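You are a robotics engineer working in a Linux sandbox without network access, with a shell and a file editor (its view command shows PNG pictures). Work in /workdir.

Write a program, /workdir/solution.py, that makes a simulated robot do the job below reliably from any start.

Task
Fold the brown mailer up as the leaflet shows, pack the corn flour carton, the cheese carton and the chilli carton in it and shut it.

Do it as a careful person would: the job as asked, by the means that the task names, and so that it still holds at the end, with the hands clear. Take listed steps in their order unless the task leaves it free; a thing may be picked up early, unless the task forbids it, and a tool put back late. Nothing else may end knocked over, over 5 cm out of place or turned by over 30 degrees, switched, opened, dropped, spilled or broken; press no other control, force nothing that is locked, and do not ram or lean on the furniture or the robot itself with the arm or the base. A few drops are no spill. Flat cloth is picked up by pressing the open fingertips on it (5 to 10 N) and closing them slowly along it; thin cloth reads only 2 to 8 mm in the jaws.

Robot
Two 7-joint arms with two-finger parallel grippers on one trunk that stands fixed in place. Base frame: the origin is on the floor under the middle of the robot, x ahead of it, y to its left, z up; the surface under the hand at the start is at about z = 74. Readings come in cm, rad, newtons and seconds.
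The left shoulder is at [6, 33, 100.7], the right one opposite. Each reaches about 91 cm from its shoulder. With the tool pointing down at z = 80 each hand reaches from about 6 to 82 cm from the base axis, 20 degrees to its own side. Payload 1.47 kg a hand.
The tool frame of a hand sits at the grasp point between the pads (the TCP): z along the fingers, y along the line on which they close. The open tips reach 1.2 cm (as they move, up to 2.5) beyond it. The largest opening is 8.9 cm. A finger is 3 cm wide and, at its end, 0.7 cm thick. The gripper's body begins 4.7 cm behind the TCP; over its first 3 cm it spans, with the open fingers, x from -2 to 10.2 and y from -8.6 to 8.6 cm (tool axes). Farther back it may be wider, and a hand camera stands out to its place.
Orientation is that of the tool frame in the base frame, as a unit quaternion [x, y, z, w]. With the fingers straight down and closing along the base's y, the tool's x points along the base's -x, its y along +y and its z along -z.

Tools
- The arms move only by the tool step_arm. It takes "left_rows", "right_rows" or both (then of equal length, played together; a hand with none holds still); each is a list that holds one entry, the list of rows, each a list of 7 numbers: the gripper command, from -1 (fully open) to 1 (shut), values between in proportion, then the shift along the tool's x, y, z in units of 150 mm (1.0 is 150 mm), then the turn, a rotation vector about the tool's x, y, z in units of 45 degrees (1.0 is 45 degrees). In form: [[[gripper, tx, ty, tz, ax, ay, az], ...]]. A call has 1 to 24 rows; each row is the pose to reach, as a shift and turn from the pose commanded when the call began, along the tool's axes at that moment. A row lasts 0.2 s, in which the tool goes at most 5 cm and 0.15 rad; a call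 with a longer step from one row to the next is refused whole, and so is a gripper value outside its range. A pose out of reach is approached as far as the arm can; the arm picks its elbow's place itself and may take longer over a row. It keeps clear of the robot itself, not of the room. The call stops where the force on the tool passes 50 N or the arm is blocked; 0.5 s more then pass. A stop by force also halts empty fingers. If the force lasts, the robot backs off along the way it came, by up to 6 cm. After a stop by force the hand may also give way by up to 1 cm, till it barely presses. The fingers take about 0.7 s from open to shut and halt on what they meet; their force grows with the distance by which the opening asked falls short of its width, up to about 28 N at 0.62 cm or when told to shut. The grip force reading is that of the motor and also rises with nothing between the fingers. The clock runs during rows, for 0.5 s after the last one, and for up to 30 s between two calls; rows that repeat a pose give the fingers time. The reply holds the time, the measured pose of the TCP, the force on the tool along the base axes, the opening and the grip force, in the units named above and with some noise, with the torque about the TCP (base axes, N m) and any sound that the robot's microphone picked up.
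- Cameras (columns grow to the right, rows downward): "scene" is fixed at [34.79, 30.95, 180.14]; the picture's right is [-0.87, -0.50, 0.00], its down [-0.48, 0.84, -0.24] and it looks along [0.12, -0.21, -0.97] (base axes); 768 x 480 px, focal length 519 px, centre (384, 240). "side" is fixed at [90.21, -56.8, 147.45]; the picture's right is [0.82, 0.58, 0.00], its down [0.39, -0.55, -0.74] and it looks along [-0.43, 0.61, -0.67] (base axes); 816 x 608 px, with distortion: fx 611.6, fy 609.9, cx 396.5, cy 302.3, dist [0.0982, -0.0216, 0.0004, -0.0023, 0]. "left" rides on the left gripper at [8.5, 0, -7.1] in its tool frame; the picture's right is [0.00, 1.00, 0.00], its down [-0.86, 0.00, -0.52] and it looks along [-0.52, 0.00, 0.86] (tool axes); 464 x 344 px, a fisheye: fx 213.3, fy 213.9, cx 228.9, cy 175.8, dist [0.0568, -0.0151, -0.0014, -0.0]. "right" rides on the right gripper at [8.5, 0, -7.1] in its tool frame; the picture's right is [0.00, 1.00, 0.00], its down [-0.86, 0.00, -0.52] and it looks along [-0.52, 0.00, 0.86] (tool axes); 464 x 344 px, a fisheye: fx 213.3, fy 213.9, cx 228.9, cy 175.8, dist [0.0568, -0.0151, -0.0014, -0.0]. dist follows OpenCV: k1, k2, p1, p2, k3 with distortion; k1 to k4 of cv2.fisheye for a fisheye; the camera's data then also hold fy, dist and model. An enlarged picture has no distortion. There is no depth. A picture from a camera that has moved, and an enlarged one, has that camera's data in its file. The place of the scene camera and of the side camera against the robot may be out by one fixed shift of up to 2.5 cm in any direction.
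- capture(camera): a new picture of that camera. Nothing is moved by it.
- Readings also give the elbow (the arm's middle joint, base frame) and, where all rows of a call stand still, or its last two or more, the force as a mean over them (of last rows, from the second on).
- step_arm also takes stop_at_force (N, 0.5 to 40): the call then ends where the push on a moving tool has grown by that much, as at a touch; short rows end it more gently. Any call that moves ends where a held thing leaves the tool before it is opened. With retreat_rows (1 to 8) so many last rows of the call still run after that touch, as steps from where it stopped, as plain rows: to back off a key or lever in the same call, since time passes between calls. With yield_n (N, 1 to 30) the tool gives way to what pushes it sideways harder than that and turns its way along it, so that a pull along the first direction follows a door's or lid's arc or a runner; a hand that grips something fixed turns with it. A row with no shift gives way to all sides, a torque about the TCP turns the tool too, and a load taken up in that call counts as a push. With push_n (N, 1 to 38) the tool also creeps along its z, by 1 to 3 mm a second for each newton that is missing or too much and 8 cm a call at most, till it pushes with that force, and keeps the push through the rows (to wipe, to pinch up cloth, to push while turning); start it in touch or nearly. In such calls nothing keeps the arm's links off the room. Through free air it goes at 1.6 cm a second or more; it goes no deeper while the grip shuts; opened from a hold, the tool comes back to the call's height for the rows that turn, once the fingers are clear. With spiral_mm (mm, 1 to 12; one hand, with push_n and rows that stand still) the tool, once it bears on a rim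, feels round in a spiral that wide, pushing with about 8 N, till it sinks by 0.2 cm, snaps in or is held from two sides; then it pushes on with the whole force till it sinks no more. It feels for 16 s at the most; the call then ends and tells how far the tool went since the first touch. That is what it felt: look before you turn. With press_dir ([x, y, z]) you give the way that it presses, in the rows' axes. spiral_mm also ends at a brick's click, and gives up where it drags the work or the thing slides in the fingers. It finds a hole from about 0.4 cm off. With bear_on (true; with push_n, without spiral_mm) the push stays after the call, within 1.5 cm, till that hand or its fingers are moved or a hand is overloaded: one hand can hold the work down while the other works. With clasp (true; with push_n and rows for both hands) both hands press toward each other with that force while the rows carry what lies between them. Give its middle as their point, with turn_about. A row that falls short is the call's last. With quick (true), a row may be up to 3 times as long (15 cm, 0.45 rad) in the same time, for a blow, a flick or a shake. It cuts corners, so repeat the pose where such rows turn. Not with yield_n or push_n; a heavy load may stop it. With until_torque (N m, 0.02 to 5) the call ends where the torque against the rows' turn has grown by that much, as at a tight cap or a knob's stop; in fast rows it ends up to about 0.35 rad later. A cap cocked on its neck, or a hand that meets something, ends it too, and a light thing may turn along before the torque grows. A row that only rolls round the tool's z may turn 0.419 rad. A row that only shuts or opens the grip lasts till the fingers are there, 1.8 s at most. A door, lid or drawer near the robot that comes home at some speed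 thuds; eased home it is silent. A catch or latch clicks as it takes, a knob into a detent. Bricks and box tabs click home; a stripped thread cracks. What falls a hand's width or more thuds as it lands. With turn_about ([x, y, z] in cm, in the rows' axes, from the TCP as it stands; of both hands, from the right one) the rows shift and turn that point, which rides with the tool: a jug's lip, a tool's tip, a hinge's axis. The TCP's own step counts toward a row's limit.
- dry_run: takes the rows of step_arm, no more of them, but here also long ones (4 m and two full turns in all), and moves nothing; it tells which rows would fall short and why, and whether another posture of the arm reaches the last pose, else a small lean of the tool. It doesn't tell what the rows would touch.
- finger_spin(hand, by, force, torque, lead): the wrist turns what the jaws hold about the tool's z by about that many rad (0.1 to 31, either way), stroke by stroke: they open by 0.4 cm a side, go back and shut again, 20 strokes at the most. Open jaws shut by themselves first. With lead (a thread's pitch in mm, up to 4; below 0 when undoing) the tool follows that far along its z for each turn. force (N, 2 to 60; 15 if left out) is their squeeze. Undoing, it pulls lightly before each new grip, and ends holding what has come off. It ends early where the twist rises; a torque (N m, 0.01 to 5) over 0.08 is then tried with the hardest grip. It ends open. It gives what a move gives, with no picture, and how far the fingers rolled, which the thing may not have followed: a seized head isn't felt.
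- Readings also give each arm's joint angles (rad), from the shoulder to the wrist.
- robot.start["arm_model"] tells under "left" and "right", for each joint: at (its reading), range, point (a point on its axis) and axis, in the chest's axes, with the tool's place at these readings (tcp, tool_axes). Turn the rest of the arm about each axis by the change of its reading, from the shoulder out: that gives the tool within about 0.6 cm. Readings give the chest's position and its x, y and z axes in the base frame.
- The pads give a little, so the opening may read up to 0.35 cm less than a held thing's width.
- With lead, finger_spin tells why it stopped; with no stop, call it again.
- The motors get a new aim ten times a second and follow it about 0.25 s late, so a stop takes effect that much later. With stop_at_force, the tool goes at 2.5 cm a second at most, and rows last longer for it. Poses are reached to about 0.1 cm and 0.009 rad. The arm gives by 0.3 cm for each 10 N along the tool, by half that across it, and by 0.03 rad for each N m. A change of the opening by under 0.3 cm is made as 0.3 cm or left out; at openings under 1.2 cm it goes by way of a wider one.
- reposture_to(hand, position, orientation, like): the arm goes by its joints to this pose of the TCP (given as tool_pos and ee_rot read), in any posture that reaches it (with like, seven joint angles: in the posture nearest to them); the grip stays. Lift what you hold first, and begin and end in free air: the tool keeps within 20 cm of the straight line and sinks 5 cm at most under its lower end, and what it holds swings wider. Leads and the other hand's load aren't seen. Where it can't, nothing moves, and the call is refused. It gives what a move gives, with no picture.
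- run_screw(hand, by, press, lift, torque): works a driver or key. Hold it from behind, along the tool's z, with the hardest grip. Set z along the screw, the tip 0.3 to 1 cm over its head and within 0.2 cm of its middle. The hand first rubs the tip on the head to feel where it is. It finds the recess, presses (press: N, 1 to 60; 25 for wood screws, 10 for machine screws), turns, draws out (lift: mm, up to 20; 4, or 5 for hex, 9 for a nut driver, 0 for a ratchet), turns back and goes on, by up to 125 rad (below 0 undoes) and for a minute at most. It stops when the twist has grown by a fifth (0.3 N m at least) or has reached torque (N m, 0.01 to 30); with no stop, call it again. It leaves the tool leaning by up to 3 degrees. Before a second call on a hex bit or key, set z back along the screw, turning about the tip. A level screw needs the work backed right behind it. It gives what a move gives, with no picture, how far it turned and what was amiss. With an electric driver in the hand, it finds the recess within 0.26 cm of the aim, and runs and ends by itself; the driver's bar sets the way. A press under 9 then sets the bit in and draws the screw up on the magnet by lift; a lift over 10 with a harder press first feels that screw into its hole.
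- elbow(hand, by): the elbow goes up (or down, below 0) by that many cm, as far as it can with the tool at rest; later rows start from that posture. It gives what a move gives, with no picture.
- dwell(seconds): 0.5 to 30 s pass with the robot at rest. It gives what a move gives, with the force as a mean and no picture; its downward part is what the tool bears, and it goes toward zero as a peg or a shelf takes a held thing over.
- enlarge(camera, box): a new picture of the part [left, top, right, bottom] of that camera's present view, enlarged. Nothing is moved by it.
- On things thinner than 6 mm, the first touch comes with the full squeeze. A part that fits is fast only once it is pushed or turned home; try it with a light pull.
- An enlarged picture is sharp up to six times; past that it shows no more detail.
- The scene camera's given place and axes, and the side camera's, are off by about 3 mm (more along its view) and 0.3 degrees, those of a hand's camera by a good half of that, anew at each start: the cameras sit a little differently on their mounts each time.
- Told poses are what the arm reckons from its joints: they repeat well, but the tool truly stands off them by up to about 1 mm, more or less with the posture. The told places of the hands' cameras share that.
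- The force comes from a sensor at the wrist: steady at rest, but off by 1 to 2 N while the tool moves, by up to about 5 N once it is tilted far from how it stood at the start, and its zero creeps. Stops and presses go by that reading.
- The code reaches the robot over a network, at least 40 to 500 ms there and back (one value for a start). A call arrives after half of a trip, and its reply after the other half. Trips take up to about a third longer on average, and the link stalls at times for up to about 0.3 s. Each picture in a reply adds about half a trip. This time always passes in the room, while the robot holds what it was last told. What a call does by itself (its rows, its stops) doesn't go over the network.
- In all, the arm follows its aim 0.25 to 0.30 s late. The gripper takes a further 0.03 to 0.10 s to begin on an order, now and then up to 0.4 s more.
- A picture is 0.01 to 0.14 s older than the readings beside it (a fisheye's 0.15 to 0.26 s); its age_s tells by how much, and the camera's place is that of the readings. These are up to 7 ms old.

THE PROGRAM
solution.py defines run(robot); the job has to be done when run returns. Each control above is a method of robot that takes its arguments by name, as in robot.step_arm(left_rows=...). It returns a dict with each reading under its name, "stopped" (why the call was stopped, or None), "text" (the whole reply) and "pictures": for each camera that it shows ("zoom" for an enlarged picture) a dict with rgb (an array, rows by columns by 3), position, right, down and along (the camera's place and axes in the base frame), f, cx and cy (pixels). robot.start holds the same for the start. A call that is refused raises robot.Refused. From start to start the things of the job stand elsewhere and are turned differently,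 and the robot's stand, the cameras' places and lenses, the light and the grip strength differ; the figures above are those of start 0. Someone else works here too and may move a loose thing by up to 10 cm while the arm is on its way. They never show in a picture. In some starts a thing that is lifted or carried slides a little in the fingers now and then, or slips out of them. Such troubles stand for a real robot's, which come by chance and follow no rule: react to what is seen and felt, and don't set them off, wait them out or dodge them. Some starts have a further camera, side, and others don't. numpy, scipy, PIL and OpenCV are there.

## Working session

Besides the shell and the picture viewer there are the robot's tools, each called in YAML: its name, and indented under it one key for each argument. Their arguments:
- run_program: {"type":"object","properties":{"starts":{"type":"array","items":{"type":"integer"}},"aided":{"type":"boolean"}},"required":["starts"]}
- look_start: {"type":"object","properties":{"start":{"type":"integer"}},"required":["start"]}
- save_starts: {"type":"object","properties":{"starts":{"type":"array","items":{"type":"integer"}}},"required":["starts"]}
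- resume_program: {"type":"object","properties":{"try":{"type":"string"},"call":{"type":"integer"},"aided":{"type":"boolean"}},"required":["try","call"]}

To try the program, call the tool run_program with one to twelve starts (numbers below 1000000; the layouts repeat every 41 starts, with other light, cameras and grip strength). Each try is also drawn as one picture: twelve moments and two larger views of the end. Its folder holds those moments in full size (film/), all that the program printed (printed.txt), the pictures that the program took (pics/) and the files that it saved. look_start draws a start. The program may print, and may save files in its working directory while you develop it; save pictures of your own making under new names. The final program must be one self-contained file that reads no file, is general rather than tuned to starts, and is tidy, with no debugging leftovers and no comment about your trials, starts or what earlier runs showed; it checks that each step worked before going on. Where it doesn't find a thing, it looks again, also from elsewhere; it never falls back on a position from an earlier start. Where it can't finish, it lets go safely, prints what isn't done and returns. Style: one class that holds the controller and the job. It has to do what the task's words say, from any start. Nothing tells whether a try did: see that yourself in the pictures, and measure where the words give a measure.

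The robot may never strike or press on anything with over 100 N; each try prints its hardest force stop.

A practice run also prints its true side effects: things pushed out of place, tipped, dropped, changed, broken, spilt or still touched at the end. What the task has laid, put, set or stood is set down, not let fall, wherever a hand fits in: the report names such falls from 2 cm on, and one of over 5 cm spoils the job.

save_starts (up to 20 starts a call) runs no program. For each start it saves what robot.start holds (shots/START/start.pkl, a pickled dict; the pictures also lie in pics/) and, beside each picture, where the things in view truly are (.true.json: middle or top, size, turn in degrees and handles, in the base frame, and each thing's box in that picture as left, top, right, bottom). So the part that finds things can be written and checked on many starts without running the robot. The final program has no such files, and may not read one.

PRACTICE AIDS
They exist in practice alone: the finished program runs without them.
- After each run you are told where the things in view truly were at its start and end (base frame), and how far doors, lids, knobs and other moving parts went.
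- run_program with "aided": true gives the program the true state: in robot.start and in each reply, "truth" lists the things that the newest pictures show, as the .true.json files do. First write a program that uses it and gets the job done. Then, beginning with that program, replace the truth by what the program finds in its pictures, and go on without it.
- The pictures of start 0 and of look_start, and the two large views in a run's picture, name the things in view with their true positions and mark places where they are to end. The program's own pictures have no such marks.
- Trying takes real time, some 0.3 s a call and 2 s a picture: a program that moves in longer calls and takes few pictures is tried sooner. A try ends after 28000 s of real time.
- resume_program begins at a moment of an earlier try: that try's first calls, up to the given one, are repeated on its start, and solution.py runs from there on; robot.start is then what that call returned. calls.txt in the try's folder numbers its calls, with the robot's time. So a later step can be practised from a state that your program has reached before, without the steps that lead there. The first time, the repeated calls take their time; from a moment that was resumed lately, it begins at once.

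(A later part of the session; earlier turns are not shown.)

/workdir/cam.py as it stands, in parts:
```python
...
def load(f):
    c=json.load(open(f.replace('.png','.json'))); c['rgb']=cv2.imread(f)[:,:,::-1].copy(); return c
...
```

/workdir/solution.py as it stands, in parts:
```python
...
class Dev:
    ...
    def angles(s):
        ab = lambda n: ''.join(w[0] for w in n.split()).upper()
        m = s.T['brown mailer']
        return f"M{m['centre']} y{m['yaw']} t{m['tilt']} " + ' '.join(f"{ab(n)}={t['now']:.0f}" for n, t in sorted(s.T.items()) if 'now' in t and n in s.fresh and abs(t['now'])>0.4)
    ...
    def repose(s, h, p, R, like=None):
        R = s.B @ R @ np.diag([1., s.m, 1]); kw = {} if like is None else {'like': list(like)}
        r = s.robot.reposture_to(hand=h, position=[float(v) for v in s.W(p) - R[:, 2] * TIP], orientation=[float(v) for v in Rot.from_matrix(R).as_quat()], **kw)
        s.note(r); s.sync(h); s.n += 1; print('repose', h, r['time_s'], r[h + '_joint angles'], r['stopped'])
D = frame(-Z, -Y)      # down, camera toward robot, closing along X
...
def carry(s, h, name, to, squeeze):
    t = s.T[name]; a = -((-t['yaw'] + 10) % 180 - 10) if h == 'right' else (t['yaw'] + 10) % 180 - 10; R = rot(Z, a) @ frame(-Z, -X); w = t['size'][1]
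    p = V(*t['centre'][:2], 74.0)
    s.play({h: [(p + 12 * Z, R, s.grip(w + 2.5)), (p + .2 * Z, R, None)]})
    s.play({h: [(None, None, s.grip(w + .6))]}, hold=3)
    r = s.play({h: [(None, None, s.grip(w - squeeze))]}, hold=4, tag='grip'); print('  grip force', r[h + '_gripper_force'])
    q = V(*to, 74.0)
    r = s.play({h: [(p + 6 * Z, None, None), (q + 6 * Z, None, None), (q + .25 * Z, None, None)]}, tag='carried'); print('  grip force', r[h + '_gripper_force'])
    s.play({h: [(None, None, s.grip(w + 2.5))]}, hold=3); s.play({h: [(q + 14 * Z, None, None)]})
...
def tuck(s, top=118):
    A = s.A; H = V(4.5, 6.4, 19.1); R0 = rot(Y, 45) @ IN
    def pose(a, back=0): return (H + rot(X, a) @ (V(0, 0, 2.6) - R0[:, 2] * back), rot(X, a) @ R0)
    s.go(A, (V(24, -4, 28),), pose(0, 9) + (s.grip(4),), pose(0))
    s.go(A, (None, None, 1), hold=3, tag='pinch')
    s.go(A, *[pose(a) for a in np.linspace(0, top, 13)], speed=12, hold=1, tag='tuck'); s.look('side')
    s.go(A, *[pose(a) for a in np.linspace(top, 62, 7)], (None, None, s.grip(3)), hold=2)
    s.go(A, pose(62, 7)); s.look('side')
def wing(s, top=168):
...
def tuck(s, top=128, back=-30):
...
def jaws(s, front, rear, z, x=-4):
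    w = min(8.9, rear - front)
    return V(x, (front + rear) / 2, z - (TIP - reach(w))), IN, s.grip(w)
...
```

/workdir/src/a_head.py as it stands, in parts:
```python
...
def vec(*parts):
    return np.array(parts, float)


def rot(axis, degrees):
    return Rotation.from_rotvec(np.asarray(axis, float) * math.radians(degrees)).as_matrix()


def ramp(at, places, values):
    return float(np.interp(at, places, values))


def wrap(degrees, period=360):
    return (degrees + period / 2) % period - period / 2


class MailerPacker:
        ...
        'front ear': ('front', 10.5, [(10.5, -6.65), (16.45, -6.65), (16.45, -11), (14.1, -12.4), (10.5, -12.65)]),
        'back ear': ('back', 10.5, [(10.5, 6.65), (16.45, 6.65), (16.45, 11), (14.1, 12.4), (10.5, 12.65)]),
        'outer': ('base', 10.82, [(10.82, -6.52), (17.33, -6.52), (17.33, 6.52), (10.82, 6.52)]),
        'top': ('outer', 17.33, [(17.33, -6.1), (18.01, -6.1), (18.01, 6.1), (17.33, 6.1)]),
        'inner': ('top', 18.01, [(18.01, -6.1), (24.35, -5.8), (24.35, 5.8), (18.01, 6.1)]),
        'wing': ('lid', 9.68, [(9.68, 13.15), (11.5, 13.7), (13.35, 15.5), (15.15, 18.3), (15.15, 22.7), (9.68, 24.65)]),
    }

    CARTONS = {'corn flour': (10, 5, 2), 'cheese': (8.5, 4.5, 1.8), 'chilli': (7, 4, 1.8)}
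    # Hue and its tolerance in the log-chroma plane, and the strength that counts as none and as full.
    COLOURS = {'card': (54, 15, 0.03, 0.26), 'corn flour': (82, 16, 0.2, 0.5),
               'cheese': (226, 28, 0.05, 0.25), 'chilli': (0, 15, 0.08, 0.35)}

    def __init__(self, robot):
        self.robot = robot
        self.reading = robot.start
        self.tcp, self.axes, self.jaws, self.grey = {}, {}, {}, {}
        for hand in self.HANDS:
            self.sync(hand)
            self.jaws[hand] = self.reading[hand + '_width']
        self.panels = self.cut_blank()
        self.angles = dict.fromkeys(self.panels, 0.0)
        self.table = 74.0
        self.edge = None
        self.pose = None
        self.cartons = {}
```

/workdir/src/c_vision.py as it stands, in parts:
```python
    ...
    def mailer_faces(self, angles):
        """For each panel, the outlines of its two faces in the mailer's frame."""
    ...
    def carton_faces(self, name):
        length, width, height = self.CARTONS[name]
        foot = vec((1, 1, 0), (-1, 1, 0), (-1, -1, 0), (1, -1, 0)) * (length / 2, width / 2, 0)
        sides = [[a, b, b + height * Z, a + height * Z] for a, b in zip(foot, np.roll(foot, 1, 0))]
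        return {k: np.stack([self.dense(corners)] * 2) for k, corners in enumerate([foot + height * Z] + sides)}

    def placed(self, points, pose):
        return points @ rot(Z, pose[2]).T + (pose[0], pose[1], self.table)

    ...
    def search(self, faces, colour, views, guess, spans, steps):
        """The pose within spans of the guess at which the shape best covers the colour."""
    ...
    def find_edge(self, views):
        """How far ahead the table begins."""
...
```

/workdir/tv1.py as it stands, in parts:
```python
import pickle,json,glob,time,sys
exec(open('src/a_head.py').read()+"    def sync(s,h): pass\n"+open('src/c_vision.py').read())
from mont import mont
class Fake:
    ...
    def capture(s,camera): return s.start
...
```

View /workdir/v/a.png

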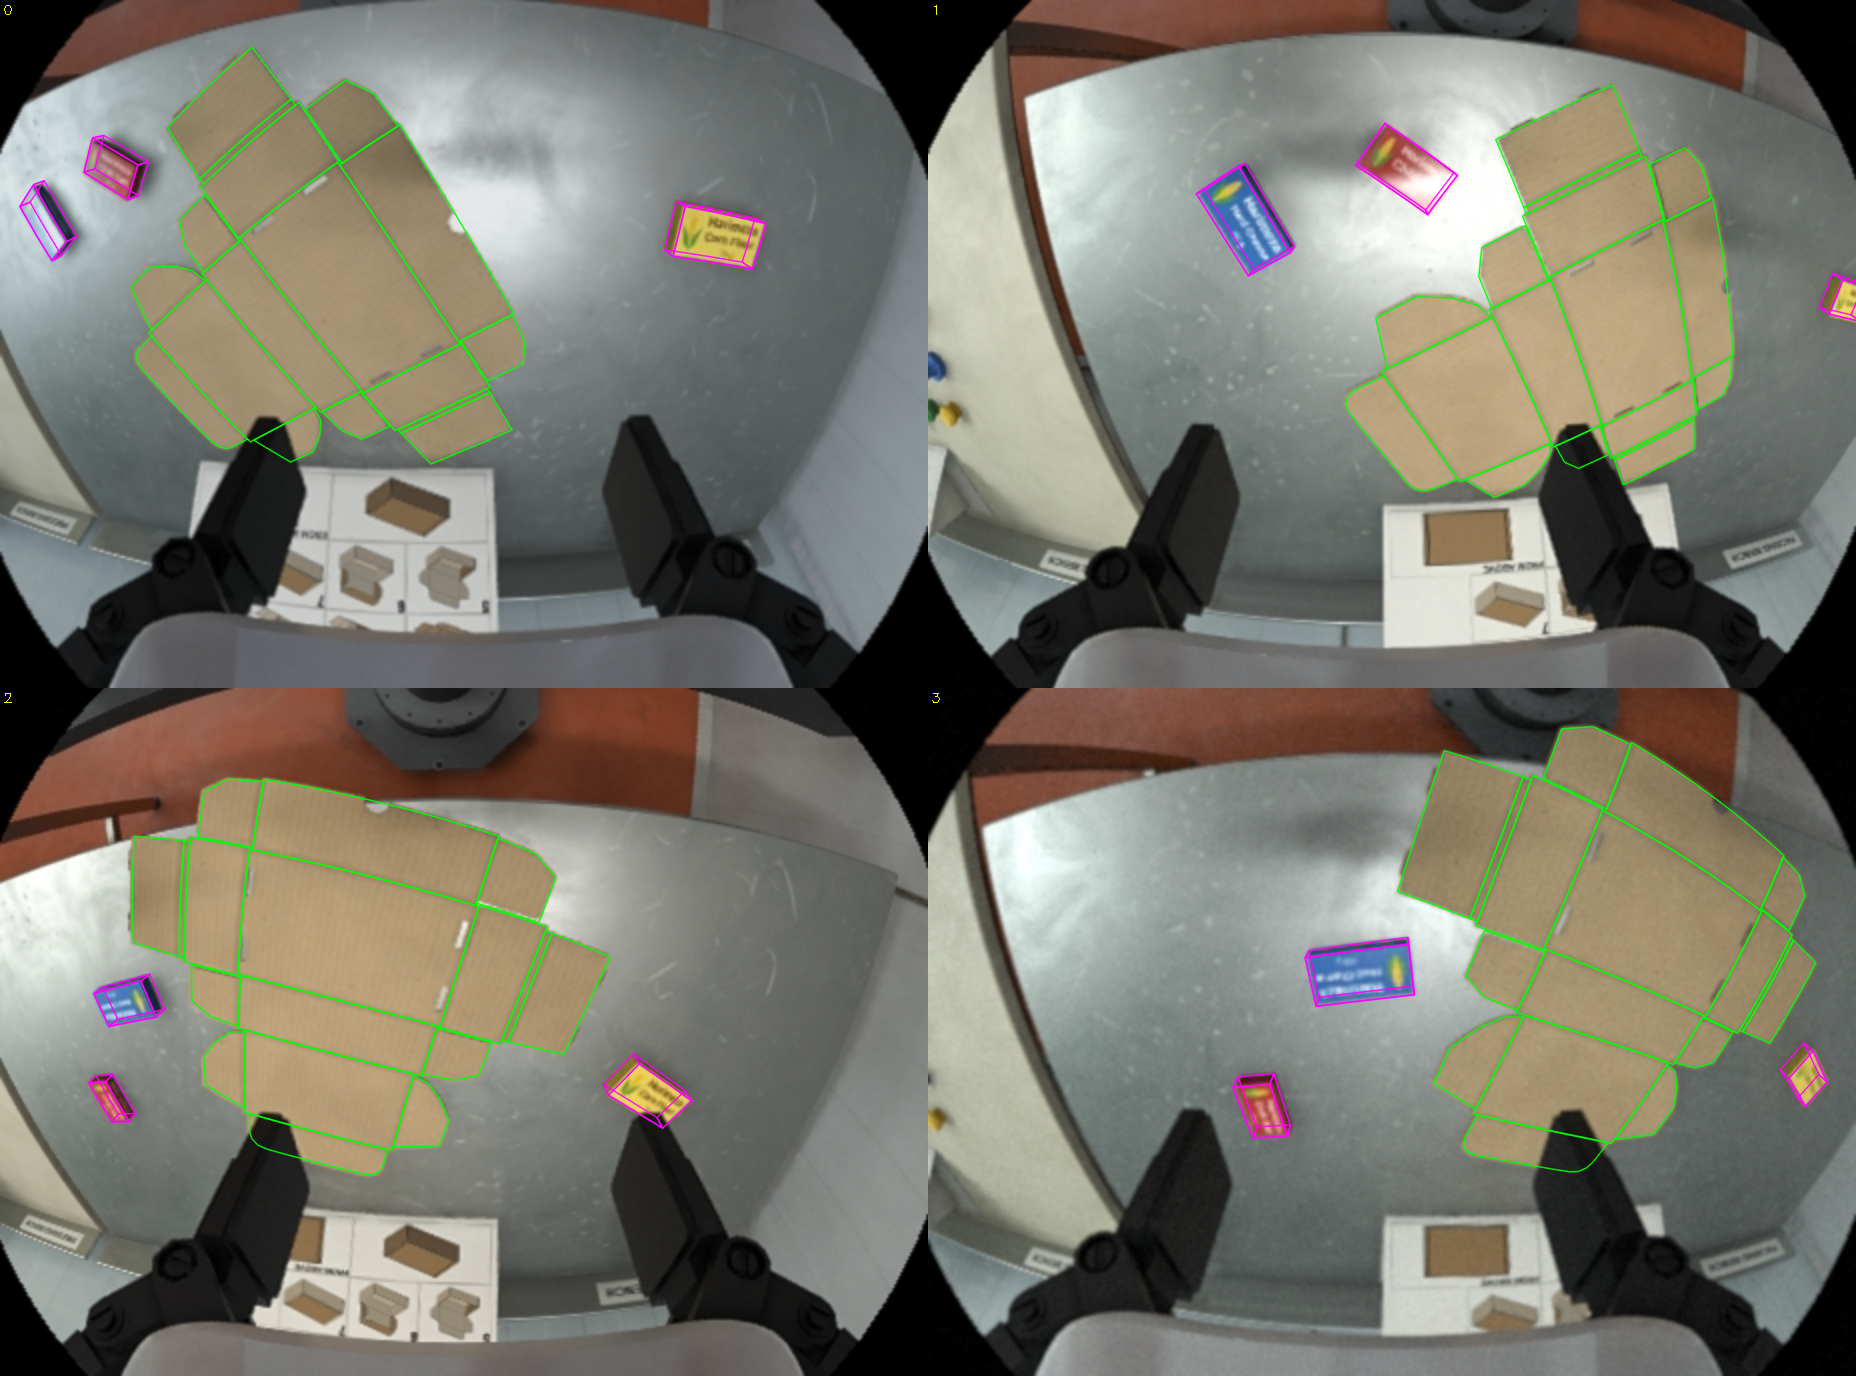

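```bash
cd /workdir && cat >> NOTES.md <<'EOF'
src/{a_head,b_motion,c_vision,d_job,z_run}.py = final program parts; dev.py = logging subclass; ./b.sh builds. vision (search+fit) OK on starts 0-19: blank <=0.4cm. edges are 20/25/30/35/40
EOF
cat > src/b_motion.py <<'EOF'
    # ---------------------------------------------------------------- moving

    def sync(self, hand):
        self.tcp[hand] = np.array(self.reading[hand + '_tool_pos'], float)
        self.axes[hand] = Rotation.from_quat(self.reading[hand + '_ee_rot']).as_matrix()

    def tip(self, hand):
        return self.tcp[hand] + self.TIP * self.axes[hand][:, 2]

    def width(self, hand):
        return self.reading[hand + '_width']

    @staticmethod
    def complete(way):
        """A waypoint is a place, or (place, attitude, opening) with None for what stays as it is."""
        return (*way, None, None)[:3] if isinstance(way, tuple) else (way, None, None)

    def interpolate(self, ways, speed):
        """Each hand's poses, a row apart, through waypoints that the hands pass together."""
        poses = {hand: [(self.tip(hand), self.axes[hand], self.jaws[hand])] for hand in ways}
        for stage in zip(*ways.values()):
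            legs, count = {}, 1
            for hand, way in zip(ways, stage):
                now = poses[hand][-1]
                goal = [old if new is None else new for old, new in zip(now, self.complete(way))]
                turn = Rotation.from_matrix(now[1].T @ goal[1]).as_rotvec()
                legs[hand] = now, goal[0] - now[0], turn, goal[2] - now[2]
                count = max(count, np.linalg.norm(legs[hand][1]) / (0.2 * speed), np.linalg.norm(turn) / 0.13)
            for share in np.linspace(0, 1, math.ceil(count - 1e-6) + 1)[1:]:
                for hand, ((place, axes, opening), shift, turn, widen) in legs.items():
                    poses[hand].append((place + share * shift, axes @ Rotation.from_rotvec(share * turn).as_matrix(),
                                        opening + share * widen))
        return {hand: path[1:] for hand, path in poses.items()}

    def row(self, hand, place, axes, opening):
        shift = self.axes[hand].T @ (place - self.TIP * axes[:, 2] - self.tcp[hand]) / 15
        turn = Rotation.from_matrix(self.axes[hand].T @ axes).as_rotvec() / (math.pi / 4)
        return [float(v) for v in (np.clip(1 - 2 * opening / self.OPEN, -1, 1), *shift, *turn)]

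    def play(self, ways, speed=20, hold=0, **options):
        """Moves the hands through waypoints in the base frame. Returns whether a touch ended the move."""
        paths = {hand: path + path[-1:] * hold for hand, path in self.interpolate(ways, speed).items()}
        while any(paths.values()):
            rows = {hand + '_rows': [[self.row(hand, *pose) for pose in path[:24]]] for hand, path in paths.items()}
            self.reading = self.robot.step_arm(**rows, **options)
            stop = self.reading['stopped']
            done = re.search(r'row (\d+)', stop or '')
            done = max(1, int(done.group(1))) if done else 24
            for hand, path in paths.items():
                place, self.axes[hand], self.jaws[hand] = path[:done][-1]
                self.tcp[hand] = place - self.TIP * self.axes[hand][:, 2]
                give = 0.3 + 0.05 * np.linalg.norm(self.reading[hand + '_force'])
                if stop or 'push_n' in options or np.linalg.norm(self.tcp[hand] - self.reading[hand + '_tool_pos']) > give:
                    self.sync(hand)
            if stop and 'held thing' not in stop:
                if 'stop_at_force' in options:
                    return True
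                raise RuntimeError(stop)
            rest = {hand: path[done:] or path[-1:] * bool(stop) for hand, path in paths.items()}
            paths = self.interpolate(rest, 21)
        return False

    def frame(self, hand):
        return rot(Z, self.pose[2]) * (self.SIDE[hand], 1, 1)

    def move(self, hand, *ways, **options):
        """As play, for one hand in its own view of the mailer's frame."""
        frame, origin = self.frame(hand), vec(*self.pose[:2], self.table)
        return self.play({hand: [(None if place is None else origin + frame @ place,
                                  None if axes is None else frame @ axes * (1, self.SIDE[hand], 1), opening)
                                 for place, axes, opening in map(self.complete, ways)]}, **options)

    def at(self, hand):
        return self.frame(hand).T @ (self.tip(hand) - (*self.pose[:2], self.table))

    def force(self, hand):
        return self.frame(hand).T @ self.reading[hand + '_force']

    def shift(self, hand, *steps, **options):
        """Moves on from where the hand truly is, by one step after another."""
        self.sync(hand)
        return self.move(hand, *(self.at(hand) + np.cumsum(steps, 0)), **options)

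    def set_jaws(self, hand, *openings, hold=3):
        self.play({hand: [(None, None, opening) for opening in openings]}, hold=hold)

    def stand_by(self, hand):
        self.move(hand, (vec(26, -3, 22), self.ACROSS, 0), hold=1)

    def shortening(self, opening):
        """How far the fingertips draw back from their shut place at this opening."""
        return 5.46 - 5.48 * math.sqrt(1 - ((opening / 2 - 4.45) / 5.48 + 0.64) ** 2)

    def far_pad(self, opening, depth, aside=0.0):
        """A point on the pad of the finger at +y, this far back from its end, in the tool's axes."""
        return vec(aside, opening / 2, -self.shortening(opening) - depth)

    def bear_on(self, hand, x, y, axes, opening, force=22):
        """Sets the fingertips on the card and leaves them pressing it down."""
        half = opening / 2 + 0.65
        lowest = min((axes @ vec(a, b, -self.shortening(opening)))[2] for a in (-1.5, 1.5) for b in (-half, half))
        self.move(hand, (vec(x, y, 13), axes, opening), vec(x, y, 0.8 - lowest))
        self.move(hand, None, hold=10, push_n=force, bear_on=True, press_dir=[float(v) for v in -self.axes[hand][2]])
        if self.force(hand)[2] < force / 2 or self.at(hand)[2] + lowest > 1:
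            raise RuntimeError('the mailer could not be held down')

EOF
cat > src/d_job.py <<'EOF'
    # ---------------------------------------------------------------- finding the things

    def upright(self, hand, inward=0.0):
        """Fingers down in the base frame, the camera turned inward from the robot's side."""
        return rot(Z, -self.SIDE[hand] * inward) @ np.diag([-1.0, 1, -1])

    def overview(self, x, y):
        self.play({hand: [(vec(x, -side * y, self.table + 27), self.upright(hand), 0)]
                   for hand, side in self.SIDE.items()}, hold=1)
        return [self.view(hand) for hand in self.HANDS]

    def survey(self):
        for hand, side in self.SIDE.items():
            if self.reading[hand + '_joint angles'][6] > 0:
                self.reading = self.robot.reposture_to(hand=hand, position=[42.0, -26.0 * side, self.table + 30],
                                                       orientation=[0.0, 1.0, 0.0, 0.0], like=self.ELBOW_UP)
                self.sync(hand)
        views = []
        for x, y in ((35, 22), (50, 34), (45, 14)):
            views += self.overview(x, y)
            self.edge = self.edge or self.find_edge(views)
            faces = self.mailer_faces(self.angles)
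            guess, _ = self.search(faces, 'card', views, (self.edge + 18, 4, 0), (20, 28, 180), (2, 2, 6))
            self.pose, share = self.fit(lambda _: faces, guess, (3, 3, 8), 'card', views)
            if all([share > 0.6] + [self.find_carton(name, views) for name in self.CARTONS]):
                return
        raise RuntimeError('the mailer and the three cartons were not all found')

    def find_carton(self, name, views, near=None, span=14):
        faces = self.carton_faces(name)
        guess, spans = ((self.edge + 28, 2, 0), (26, 58, 80)) if near is None else ((*near[:2], 0), (span, span, 80))
        guess, score = self.search(faces, name, views, guess, spans, (2, 2, 20))
        pose, share = max((self.fit(lambda _: faces, guess + (0, 0, turn), (3, 3, 20), name, views, (8, 6, 4, 3))
                           for turn in (0, 45, 90, 135)), key=lambda found: found[1])
        found = score > 0.2 and share > 0.45
        if found:
            self.cartons[name] = pose
        return found

    def locate(self, *hands):
        """Looks at the mailer and updates its pose and the angles of the panels that are free to swing."""
        def build(values):
            return self.mailer_faces({**self.angles, **dict(zip(self.loose, values))})

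        def fit_from(pose):
            return self.fit(build, [*pose, *(self.angles[name] for name in self.loose)],
                            [2, 2, 6, *self.loose.values()], 'card', views, (20, 14, 14, 9, 6, 4, 3))

        views = [self.view(hand) for hand in hands]
        values, share = fit_from(self.pose)
        if share < 0.65:
            guess, _ = self.search(self.mailer_faces(self.angles), 'card', views, self.pose, (14, 14, 42), (2, 2, 6))
            values, share = max((values, share), fit_from(guess), key=lambda found: found[1])
        if share < 0.4:
            raise RuntimeError('the mailer was lost from sight')
        self.pose = values[:3]
        self.angles.update(zip(self.loose, values[3:]))

    def expect(self, angles, doubt=None):
        """Notes the angles that panels should now have; with a doubt, the next looks measure them."""
        self.angles.update(angles)
        for name in angles:
            self.loose.pop(name, None)
            if doubt:
                self.loose[name] = doubt

    # ---------------------------------------------------------------- cartons

    def pick(self, name):
        """Grips the carton across its width, a little off its middle. Returns the hand."""
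        width = self.CARTONS[name][1]
        for _ in range(5):
            before = self.cartons[name]
            hand = 'left' if before[1] > self.pose[1] else 'right'
            place, axes = self.grasp_pose(hand, name)
            self.play({hand: [(place + 14 * Z, axes, width + 3)]}, hold=1)
            if not self.find_carton(name, [self.view(hand)], before):
                self.stand_by(hand)
                if not self.find_carton(name, [self.view(either) for either in self.HANDS]):
                    self.find_carton(name, self.overview(self.edge + 22, 34))
                continue
            place, turned = self.grasp_pose(hand, name)
            if np.linalg.norm((self.cartons[name] - before)[:2]) > 3:
                continue
            self.play({hand: [(place + 9 * Z, turned), place + 2.5 * Z]})
            if not self.play({hand: [place]}, stop_at_force=5):
                self.set_jaws(hand, width + 0.6, hold=1)
                self.set_jaws(hand, width - 0.3, hold=4)
                if self.holds(hand, name):
                    return hand
                self.set_jaws(hand, width + 3)
            self.play({hand: [place + 14 * Z]})
        raise RuntimeError(f'the {name} carton could not be picked up')

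    def grasp_pose(self, hand, name):
        x, y, yaw = self.cartons[name]
        axes = self.upright(hand, -self.SIDE[hand] * yaw % 180)
        return vec(x, y, self.table + 0.6) + self.OFF_MIDDLE * axes[:, 0], axes

    def holds(self, hand, name):
        return self.width(hand) > self.CARTONS[name][1] - 0.2 and self.reading[hand + '_gripper_force'] > 4

    def blank_goal(self):
        """Where the flat blank is worked on: within reach, with its front wall on the table."""
        x = max(self.edge + 11.3, min(self.edge + 15.5, 47.5))
        return vec(x, ramp(x, (48, 56), (2, -9)), -90)

    def parking_cost(self, name, places):
        """Grows as a carton at these places would lie in the way of the folding or out of easy reach."""
        goal = self.blank_goal()
        rim = np.concatenate([face[0, ::2] for face in self.mailer_faces(self.angles).values()])
        slide = self.placed(self.BLANK_MIDDLE, goal) - self.placed(self.BLANK_MIDDLE, self.pose)
        swept = np.concatenate([self.placed(rim, self.pose) + k * slide for k in np.linspace(0, 1, 5)])[:, :2]
        others = np.array([pose[:2] for other, pose in self.cartons.items() if other != name])
        to_blank, to_others = (np.linalg.norm(places[:, None] - things, axis=2).min(1) for things in (swept, others))
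        reach = np.hypot(places[:, 0] - 6, abs(places[:, 1]) - 33)
        lacks = (36 - abs(places[:, 1] - goal[1]), 8 - to_blank, 12 - to_others, reach - 64, 27 - reach)
        return np.maximum(lacks, 0).sum(0)

    def clear_table(self):
        """Puts the cartons that lie in the way of the folding aside."""
        for name in sorted(self.CARTONS, key=lambda name: -abs(self.cartons[name][1])):
            for _ in range(4):
                here = self.cartons[name][:2]
                ys = np.arange(32, 50 if here[1] > self.pose[1] else 45) * np.sign(here[1] - self.pose[1])
                places = np.stack(np.meshgrid(np.arange(self.edge + 8, self.edge + 38, 2), ys), -1).reshape(-1, 2)
                costs = self.parking_cost(name, places)
                if self.parking_cost(name, here[None])[0] < costs.min() + 1:
                    break
                self.park(name, places[(costs + 0.02 * np.linalg.norm(places - here, axis=1)).argmin()])

    def park(self, name, where):
        hand = self.pick(name)
        axes = self.upright(hand, 20)
        place = vec(*where, self.table + 0.6) + self.OFF_MIDDLE * axes[:, 0]
        self.play({hand: [self.tip(hand) + 3.2 * Z, (place + 3.2 * Z, axes), place + 1.2 * Z]}, speed=14)
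        if self.holds(hand, name):
            self.play({hand: [place - 0.1 * Z]}, stop_at_force=3)
            self.cartons[name] = vec(*where, -self.SIDE[hand] * 20)
        self.set_jaws(hand, self.CARTONS[name][1] + 3)
        self.play({hand: [place + 18 * Z]}, hold=1)
        view = self.view(hand)
        self.find_carton(name, [view], where) or self.find_carton(name, [view])

    def pack(self, name, across):
        """Lays the carton in the box, this far to the right of its middle."""
        width = self.CARTONS[name][1]
        for _ in range(4):
            for hand in self.HANDS:
                self.stand_by(hand)
            self.locate(*self.HANDS)
            hand = self.pick(name)
            x = self.SIDE[hand] * across
            over = vec(np.clip(x, -2.3, 2.3), -0.6, 9)
            self.shift(hand, 3.2 * Z)
            self.move(hand, (vec(21, -0.6, 3.8), self.ACROSS), speed=14)
            if self.holds(hand, name):
                self.move(hand, vec(18, -0.6, 9), over, speed=14)
            if not self.holds(hand, name):
                self.shift(hand, 8 * Z)
                continue
            self.move(hand, over * (1, 1, 0) + 0.5 * Z, stop_at_force=3)
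            if self.at(hand)[2] > 1.7:
                self.move(hand, over, vec(18, -0.6, 9), vec(24, -0.6, 2))
                self.move(hand, vec(24, -0.6, 0.3), stop_at_force=3)
                self.set_jaws(hand, width + 3)
                self.cartons[name] = vec(*self.tip(hand)[:2], self.pose[2] + 90)
                self.shift(hand, 14 * Z)
                continue
            self.set_jaws(hand, width + 0.8)
            self.move(hand, over * (1, 1, 0) + 5 * Z)
            if abs(x) > 2.3:
                self.slide_aside(hand, over[0], x, width)
            self.move(hand, self.at(hand) * (1, 0, 0) + vec(0, -1.2, 13))
            self.stand_by(hand)
            return
        raise RuntimeError(f'the {name} carton could not be laid in the box')

    def slide_aside(self, hand, now, goal, width):
        way = np.sign(goal - now)
        behind = now - way * (width / 2 + 1.7)
        self.move(hand, (vec(behind, -0.2, 5), None, 0), vec(behind, -0.2, 1.4), hold=1)
        self.move(hand, vec(goal - way * (width / 2 + 0.65), -0.2, 1.4), speed=6)
        self.shift(hand, vec(-0.5 * way, -0.5, 3))

    # ---------------------------------------------------------------- sliding the blank

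    def slide_blank(self, goal):
        """Slides and turns the blank on the table under both hands' fingertips, stroke by stroke."""
        for _ in range(12):
            self.locate(*self.HANDS)
            turn = wrap(goal[2] - self.pose[2])
            travel = self.placed(self.BLANK_MIDDLE, goal) - self.placed(self.BLANK_MIDDLE, self.pose)
            if abs(turn) < 3 and np.linalg.norm(travel) < 1.2:
                return
            turn = 0 if abs(turn) > 40 and np.linalg.norm(travel) > 6 else np.clip(1.1 * turn, -44, 44)
            pivot, middle = self.placed(1.5 * Y, self.pose), self.placed(self.BLANK_MIDDLE, self.pose)
            starts = {hand: (pivot - rot(Z, -turn / 2) @ Y * 11 * side, rot(Z, -turn / 2) @ self.upright(hand, 24))
                      for hand, side in self.SIDE.items()}
            self.play({hand: [(place + 16 * Z, axes, self.OPEN), place - 0.3 * Z] for hand, (place, axes) in starts.items()})
            self.play({hand: [None] for hand in self.HANDS}, hold=6, push_n=10)
            self.play({hand: [(middle + rot(Z, k * turn) @ (self.tip(hand) - middle) + 1.1 * k * travel,
                               rot(Z, k * turn) @ self.axes[hand]) for k in np.linspace(0.25, 1, 4)]
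                       for hand in self.HANDS}, speed=6, hold=1, push_n=10)
            turned = middle + rot(Z, 0.9 * turn) @ (self.placed(0 * Y, self.pose) - middle) + travel
            self.pose = vec(*turned[:2], self.pose[2] + 0.9 * turn)
            self.play({hand: [self.tip(hand) + 10 * Z,
                              (vec(max(self.pose[0], 38), self.pose[1] - 22 * side, self.table + 22), self.upright(hand), 0)]
                       for hand, side in self.SIDE.items()}, hold=1)
        raise RuntimeError('the blank could not be slid into place')

    # ---------------------------------------------------------------- front and back wall

    def hold_base(self, hand, x, opening):
        self.bear_on(hand, x, 0.5, rot(X, 5) @ self.ACROSS, opening)

    def hold_flap(self, hand):
        self.bear_on(hand, 20.5, 0, rot(Y, 35) @ self.ALONG, self.OPEN)

    def let_up(self, hand):
        self.shift(hand, vec(0, -1, 13))
        self.stand_by(hand)

    def raise_lid(self, hand):
        """Leaves the hand pinching its wing of the lid, with the lid and the back wall upright."""
        holder = self.OTHER[hand]
        for squeeze in (7, 8, 9, 9):
            self.hold_base(holder, 2, self.OPEN)
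            self.stand_by(hand)
            self.locate(hand)
            if self.peel(hand, squeeze) and self.scoop_lid(hand):
                self.expect({'back': 90, 'lid': 0}, 4)
                return
            self.shift(hand, vec(4, 0, 8))
            self.stand_by(hand)
            self.let_up(holder)
            self.expect({'back': 6}, 8)
            self.locate(*self.HANDS)
        raise RuntimeError('the lid could not be lifted off the table')

    def peel(self, hand, squeeze):
        """Lifts the lid by friction on its wing's far edge, so that the back crease takes a first set."""
        slant = rot(Z, -19.5)
        outward, axes = slant @ Y, slant @ rot(Z, 2) @ rot(X, -3.5) @ self.ALONG
        pad = axes @ self.far_pad(self.OPEN, 0.2, 1.35)
        edge = vec(12.4, 23.7, 0) - 1.35 * slant @ X
        self.move(hand, (edge + 1.2 * outward + 8 * Z - pad, axes, self.OPEN), edge + 1.2 * outward + Z - pad, hold=3)
        free = self.force(hand)
        self.move(hand, edge + 1.2 * outward - 0.5 * Z - pad, speed=1, stop_at_force=2)
        edge[2] = (self.at(hand) + pad)[2] - 0.02
        gap, push = 0.8, 0
        while push < squeeze - 1.2:
            gap -= 0.2 if push < 2 else 0.15
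            if gap < -1.4:
                return False
            self.move(hand, edge + gap * outward - pad, hold=3)
            push = (self.force(hand) - free) @ outward
        crease = vec(0, 6.4, edge[2])
        arm = edge + gap * outward - crease
        for last in (12, 24, 36, 48):
            self.move(hand, *[crease + rot(X, a) @ (arm - 0.15 * min(1, a / 12) * Y) - pad
                              for a in np.linspace(last - 10, last, 6)], hold=3)
            push = (self.force(hand) - free) @ rot(X, last) @ outward
            if push < 1:
                break
        self.shift(hand, vec(0, 2, 2))
        return last > 24

    def scoop_lid(self, hand):
        """Gets a finger under the lifted wing, swings the lid upright and pinches the wing."""
        def pose(angle, radius, opening=self.OPEN):
            late = ramp(angle, (25, 75), (0, 1))
            axes = rot(Z, 17 * (1 - late)) @ rot(Y, 45 * late) @ self.ALONG
            contact = vec(11.8 + 2.4 * late, 6.4, 0.15) + rot(X, angle) @ Y * (radius - 1.3 * late)
            return contact - axes @ self.far_pad(opening, 2.7 + 0.7 * late, 1.5 * (1 - late)), axes, opening

        place, axes, _ = pose(11, 19)
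        self.move(hand, (place + 6 * Z, axes), place, hold=3)
        free = self.force(hand)
        for radius in np.arange(18.2, 16, -0.2):
            self.move(hand, pose(11, radius), hold=3)
            if (self.force(hand) - free)[1] > 2.5:
                break
        else:
            return False
        self.move(hand, *[pose(a, radius) for a in (14, 17, 20, *range(25, 91, 5))], speed=12, hold=1)
        self.move(hand, *[pose(90, radius, opening) for opening in (7, 5, 3, 1.5, 0)], hold=4)
        return self.pinches_card(hand)

    def pinches_card(self, hand):
        return 0.12 < self.width(hand) < 0.7

    def start_front_crease(self, hand):
        """Holds the front wall down and lifts the rest of the blank by the pinched wing."""
        holder = self.OTHER[hand]
        self.let_up(holder)
        self.locate(holder)
        self.bear_on(holder, 4, -9.4, self.ACROSS, self.OPEN, 20)
        start = self.at(hand)
        arc = [start + 12.6 * (rot(X, a) @ Y - Y) for a in range(0, 69, 4)]
        self.move(hand, *arc[1:], *arc[:7:-1], speed=12, hold=1)
        self.shift(holder, vec(1, -3, 6), vec(12, 0, 12))
        self.move(hand, *arc[6::-2], speed=8, hold=1)
        self.stand_by(holder)
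        self.expect({'front': 32}, 10)
        self.locate(holder)
        self.hold_base(holder, 5, 0)
        self.set_jaws(hand, 3, hold=1)
        self.shift(hand, vec(7, 0, 7))
        self.stand_by(hand)
        self.expect({'back': 39}, 10)
        self.locate(hand)
        if min(self.angles['front'], self.angles['back']) < 15:
            raise RuntimeError('the front and back crease took no set')

    def fold_front(self, hand):
        """Folds the front wall far over the base, so that it springs back to nearly upright."""
        def pose(angle, gap=0.0):
            axes = rot(X, ramp(angle, (30, 100), (12, 0))) @ self.ACROSS
            radius = ramp(angle, (30, 70, 100, 130), (6.3, 6, 4.8, 5.4)) + gap
            contact = vec(7.3, -6.4, 0.15) + rot(-X, angle) @ vec(0, -radius, -0.15)
            return contact - axes @ vec(-1.55, 0, -ramp(angle, (30, 70, 95), (2.2, 1.5, 0))), axes

        if self.pose[0] < 43:
            self.let_up(self.OTHER[hand])
            self.slide_blank(vec(min(45, self.edge + 23), 2, -90))
            self.hold_base(self.OTHER[hand], 5, 0)
            self.locate(hand)
        self.move(hand, vec(10, -15, 12), pose(28, 1.7))
        self.move(hand, *map(pose, range(30, 133, 6)), speed=6, hold=1)
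        self.move(hand, *map(pose, range(136, 177, 4)), speed=6, stop_at_force=11)
        self.move(hand, *map(pose, np.linspace(140, 75, 8)), pose(70, 1)[0] + 9 * Z, speed=10)
        self.stand_by(hand)
        self.expect({'front': 71}, 10)

    def fold_back(self, hand):
        """The same for the back wall: first by the wing, then by the wall itself."""
        def pose(angle, inward=0.0, gap=0.0):
            axes = rot(X, -15 * inward) @ rot(Y, 45 * (1 - inward)) @ self.ALONG
            normal = rot(X, angle) @ Z
            contact = vec(12.6 - 6.4 * inward, 6.4, 0.15) + rot(X, angle) @ vec(0, 13 - 7.5 * inward, -0.15 - gap)
            depth = ramp(angle, (70, 95), (2.5, 0))
            lead = max(normal @ axes @ vec(a, b, -depth) for a in (-1.6, 1.6) for b in (-0.65, 0.65))
            return contact - lead * normal, axes

        self.let_up(self.OTHER[hand])
        self.hold_flap(self.OTHER[hand])
        self.locate(hand)
        first = self.angles['back'] - 10
        place, axes = pose(first, gap=1)
        self.move(hand, (vec(24, 6, 18), axes), place + vec(9, 0, 4), place)
        self.move(hand, *map(pose, np.linspace(first, 120, 16)), speed=12)
        inward = [pose(120 + 5 * k, k) for k in np.linspace(0, 1, 7)]
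        self.move(hand, *inward, speed=10, hold=1)
        self.move(hand, *[pose(a, 1) for a in range(130, 171, 4)], speed=6, stop_at_force=11)
        self.move(hand, pose(135, 1), *inward[::-1], *map(pose, range(112, 63, -8)), speed=15)
        self.shift(hand, vec(9, 0, 6))
        self.stand_by(hand)
        self.expect({'back': 73}, 10)
        self.locate(hand)
        if min(self.angles['front'], self.angles['back']) < 55:
            raise RuntimeError('the front and back wall do not stay up')

    # ---------------------------------------------------------------- ears and side walls

    def fold_ear(self, hand, wall):
        """Folds the ear nearly flat on its wall, so that it springs back to a right angle."""
        end = 1 if wall == 'back' else -1
        up = rot(X, end * self.angles[wall]) @ Y * end
        inward = end * np.cross(X, up)
        crease = vec(10.5, 6.4 * end, 0.15) + 2.8 * up

        def pose(angle, gap=0.0):
            axes = rot(Z, -end * ramp(angle, (70, 160), (0, 35))) @ rot(Y, 50) @ self.ACROSS
            cos, sin = math.cos(math.radians(angle)), math.sin(math.radians(angle))
            normal = cos * inward - sin * X
            lead = 0.15 + gap + abs(normal @ axes[:, :2]) @ (1.6, 0.65)
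            return crease + 4.2 * (cos * X + sin * inward) - lead * normal, axes

        place, axes = pose(-10, 1.5)
        self.move(hand, (place + vec(8, 0, 9), axes, 0), place + vec(4, 0, 3), place)
        self.move(hand, *map(pose, np.linspace(-10, 172, 17)), speed=10, hold=1)
        self.move(hand, *map(pose, np.linspace(155, 70, 6)), pose(70)[0] + vec(8, 0, 7), speed=15)
        self.expect({f'{hand} {wall} ear': 88})

    def fold_ears(self, hand):
        """Folds this hand's back ear and both ears of the other side; then rights the back wall again."""
        other = self.OTHER[hand]
        self.fold_ear(hand, 'back')
        self.stand_by(hand)
        self.hold_flap(hand)
        self.let_up(other)
        self.expect({'back': 60}, 10)
        self.locate(other)
        self.fold_ear(other, 'front')
        self.fold_ear(other, 'back')

        def pose(angle):
            return vec(11.2, 7.15, 0.15) + rot(X, angle) @ vec(0, 10, -0.15), rot(Y, 50) @ self.ALONG

        self.move(other, (vec(23, 8, 13), pose(0)[1]), pose(35)[0] + vec(9, 0, 5), pose(35))
        self.move(other, *map(pose, np.linspace(35, 96, 8)), speed=10, hold=2)
        self.move(other, pose(80), pose(70), pose(65)[0] + vec(10, 0, 6), speed=10)
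        self.stand_by(other)
        self.expect({'front': 58, 'back': 73}, 10)
        self.locate(other)

    def pinch_front(self, hand):
        """Grips the front wall from above, which sets it upright and keeps the box in place."""
        axes = rot(Y, 20) @ self.ALONG
        grip = vec(6, -6.4, 3)
        lean = vec(0, -4 * math.cos(math.radians(self.angles['front'])), 0)
        opening = ramp(self.angles['front'], (75, 88), (self.OPEN, 5))
        self.move(hand, (grip + lean - 13 * axes[:, 2], axes, opening), grip + lean)
        self.move(hand, *[(grip + k * lean, None, k * opening) for k in np.linspace(0.85, 0, 7)], hold=4)
        if not self.pinches_card(hand):
            raise RuntimeError('the front wall could not be gripped')
        self.expect({'front': 90})

    def let_go_front(self, hand):
        self.set_jaws(hand, 4, hold=2)
        self.shift(hand, vec(3, 0, 9))

    def roll_pose(self, outer, inner):
        """Jaws astride the side flap, with its outer wall and its inner wall at these angles."""
        def ray(angle):
            return rot(-Y, angle) @ X

        knee = vec(10.82, 0, 0.15) + 6.51 * ray(outer) + 0.68 * ray(outer + inner / 2)
        contact = knee + ramp(inner, (90, 150), (4.4, 5.8)) * ray(outer + inner) + 0.15 * ray(outer + inner - 90)
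        tilt = rot(Y, ramp(inner, (0, 60, 90, 135, 180), (45, 45, 36, 14, 0)))
        across = tilt @ X
        contact = contact + across * 0.65 * np.clip(-4 * ray(outer + inner + 90) @ across, 0, 1)
        opening = np.clip((10.97 - contact[0]) / across[0], 0, min(ramp(inner, (0, 60), (0, 7)), 8.5))
        return contact + across * opening / 2 - tilt @ Z * self.shortening(opening), tilt @ self.ACROSS, opening

    def raise_side(self, hand):
        """The holder tips the box so that a finger gets under the side flap, which it then stands up."""
        holder = self.OTHER[hand]
        place, axes = self.at(holder), rot(Y, 20) @ self.ALONG
        heel, tip = 10.9 * X, rot(Y, 8)
        self.move(hand, (vec(28, -2, 14), rot(Y, 45) @ self.ACROSS, 0), vec(28, 0, 2))
        self.move(holder, (heel + tip @ (place - heel), tip @ axes), hold=1)
        self.move(hand, vec(22.3, 0, 1.8), speed=8)
        self.move(holder, (place, axes), hold=1)
        self.move(hand, *[self.roll_pose(a, 0) for a in range(20, 91, 7)], speed=10, hold=1)
        self.move(hand, *[self.roll_pose(90, a) for a in range(10, 61, 10)], speed=8, hold=1)

    def clamp_ears(self, hand):
        """Presses on this side's two ears and draws them together, which stands both their walls up."""
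        self.let_go_front(hand)
        self.move(hand, (vec(10.7, -2, 12), self.ALONG, self.OPEN), vec(10.7, 0, 9), vec(10.7, 0, 6.8))
        self.move(hand, None, hold=6, push_n=8)
        self.move(hand, *[(None, None, opening) for opening in (8, 7, 6, 5, 4, 3, 2.3) for _ in range(3)], hold=2, push_n=8)

    def lock_side(self, hand):
        """Rolls the inner wall in, squeezes the double wall and presses its tabs home."""
        self.move(hand, *[self.roll_pose(90, a) for a in range(70, 161, 10)], speed=8, hold=1)
        self.move(hand, (vec(10.1, 0, 1.25), self.ACROSS, 1.8), (vec(10.48, 0, 1.4), None, 0), hold=4)
        self.set_jaws(hand, 2.5, hold=2)
        self.move(hand, vec(10.4, 0, 8.5), (None, None, 0), vec(10.2, 0, 7.6), hold=1)
        self.move(hand, None, hold=10, push_n=20)
        height = self.at(hand)[2]
        self.shift(hand, 6 * Z)
        self.stand_by(hand)
        if abs(height - 6.7) > 0.6:
            raise RuntimeError(f'the {hand} side wall did not lock')
        self.expect({f'{hand} outer': 90, f'{hand} top': 92, f'{hand} inner': 87, 'front': 90, 'back': 90})

    def first_side(self, hand):
        holder = self.OTHER[hand]
        self.pinch_front(holder)
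        self.let_up(hand)
        self.locate(hand)
        self.fold_ear(hand, 'front')
        self.raise_side(hand)
        self.clamp_ears(holder)
        self.lock_side(hand)
        self.shift(holder, vec(1, 0, 7))
        self.stand_by(holder)

    def second_side(self, hand):
        holder = self.OTHER[hand]
        self.locate(*self.HANDS)
        self.pinch_front(holder)
        self.locate(hand)
        self.fold_ear(hand, 'front')
        self.fold_ear(hand, 'back')
        self.raise_side(hand)
        self.lock_side(hand)
        self.let_go_front(holder)
        self.stand_by(holder)

    # ---------------------------------------------------------------- the lid

    def lid_corner(self, lid):
        """The crease between lid and tuck; the lid's angle is 0 upright and 90 shut."""
        return vec(0, 6.4, 6.67) + rot(X, lid) @ Z * 12.43

    def crease_tuck(self, hand):
        """Pinches the tuck and turns it far over, while the lid leans back to spare the wrist."""
        slanted = rot(Y, 55) @ self.ALONG

        def pose(tuck, lid=0.0, gap=0.0):
            turn = rot(X, tuck + lid)
            return self.lid_corner(lid) + 5 * X + turn @ (3.2 * Z - gap * slanted[:, 2]), turn @ slanted

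        lid = self.angles['lid']
        self.move(hand, vec(24, -2, 28), (*pose(0, lid, 9), 6), pose(0, lid), (*pose(0), 0), hold=4)
        if not self.pinches_card(hand):
            raise RuntimeError('the tuck could not be gripped')
        self.move(hand, *[pose(a, ramp(a, (50, 128), (0, -30))) for a in np.linspace(0, 128, 16)], speed=12, hold=1)
        self.move(hand, *[pose(a, ramp(a, (70, 128), (4, -30))) for a in np.linspace(128, 70, 7)], (None, None, 3), hold=2)
        self.move(hand, pose(70, 0, 7))
        self.expect({'tuck': 65}, 10)

    def crease_wing(self, hand):
        """Folds the wing nearly flat on the lid between the jaws, so that it springs back to a right angle."""
        axes = rot(Y, 72) @ self.ALONG

        def pose(angle, gap=0.0):
            cos, sin = math.cos(math.radians(angle)), math.sin(math.radians(angle))
            contact = vec(9.68, 6.4, 12.9) + 4.1 * vec(cos, -sin, 0) + (0.15 + gap) * vec(sin, cos, 0)
            contact += vec(0.5 * sin, 0.65 * np.clip(4 * cos, 0, 1), 0)
            opening = max(0, 6.55 + ramp(angle, (90, 150), (0.6, 0)) - contact[1])
            return contact + Y * opening / 2 + axes[:, 2] * self.shortening(opening), axes, opening

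        place = pose(-12, 0.8)[0]
        self.move(hand, (place + vec(10, 0, 6), axes, 0), place)
        self.move(hand, *map(pose, np.linspace(-12, 168, 17)), speed=8, hold=3)
        self.move(hand, *map(pose, np.linspace(155, 75, 6)), pose(75)[0] + vec(9, 0, 3), speed=10)
        self.stand_by(hand)
        self.expect({f'{hand} wing': 88}, 8)

    def crease_flaps(self):
        for hand in ('right', 'left'):
            holder = self.OTHER[hand]
            self.locate(*self.HANDS)
            self.pinch_front(holder)
            self.locate(hand)
            if hand == 'right':
                self.crease_tuck(hand)
            self.crease_wing(hand)
            self.let_go_front(holder)
            self.stand_by(holder)

    def corner_pose(self, lid, tuck, radius, slack=0.0, opening=None):
        """Jaws astride the lid's corner: one fingertip on the lid, the other at this radius on the tuck."""
        tilt = max(0, lid - 43)
        rear, slope = math.radians(lid - tilt), math.radians(lid - tilt + tuck - 90)
        depth = radius * math.sin(slope) - 0.15 * math.cos(slope)
        back = max(depth, 0) * math.tan(rear) + 0.15 / math.cos(rear) + slack
        opening = opening or back + radius * math.cos(slope) + 0.15 * math.sin(slope)
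        place = self.lid_corner(lid) + rot(X, tilt) @ vec(0, back - opening / 2, -depth - self.shortening(opening))
        return place, rot(X, tilt) @ self.ALONG, opening

    def shut(self, hand):
        """Carries the lid down by its corner with the tuck bent in, then presses it home."""
        def carried(lid, opening=None):
            stages = (6, 30, 45, 73)
            return self.corner_pose(lid, ramp(lid, stages, (92, 122, 125, 125)), ramp(lid, stages, (4.7, 4, 3.4, 3.1)),
                                    opening=opening)

        def pushed(lid, tilt, radius):
            axes = rot(X, tilt) @ self.ALONG
            return vec(0, 6.4, 6.67) + rot(X, lid) @ vec(0, 0.15, radius) - axes @ self.far_pad(7.5, 0), axes

        self.locate(*self.HANDS)
        place, axes, opening = self.corner_pose(0, 62, 4.7, 1.8)
        self.move(hand, (vec(20, -3, 29), axes, opening), place + 6 * Z, place)
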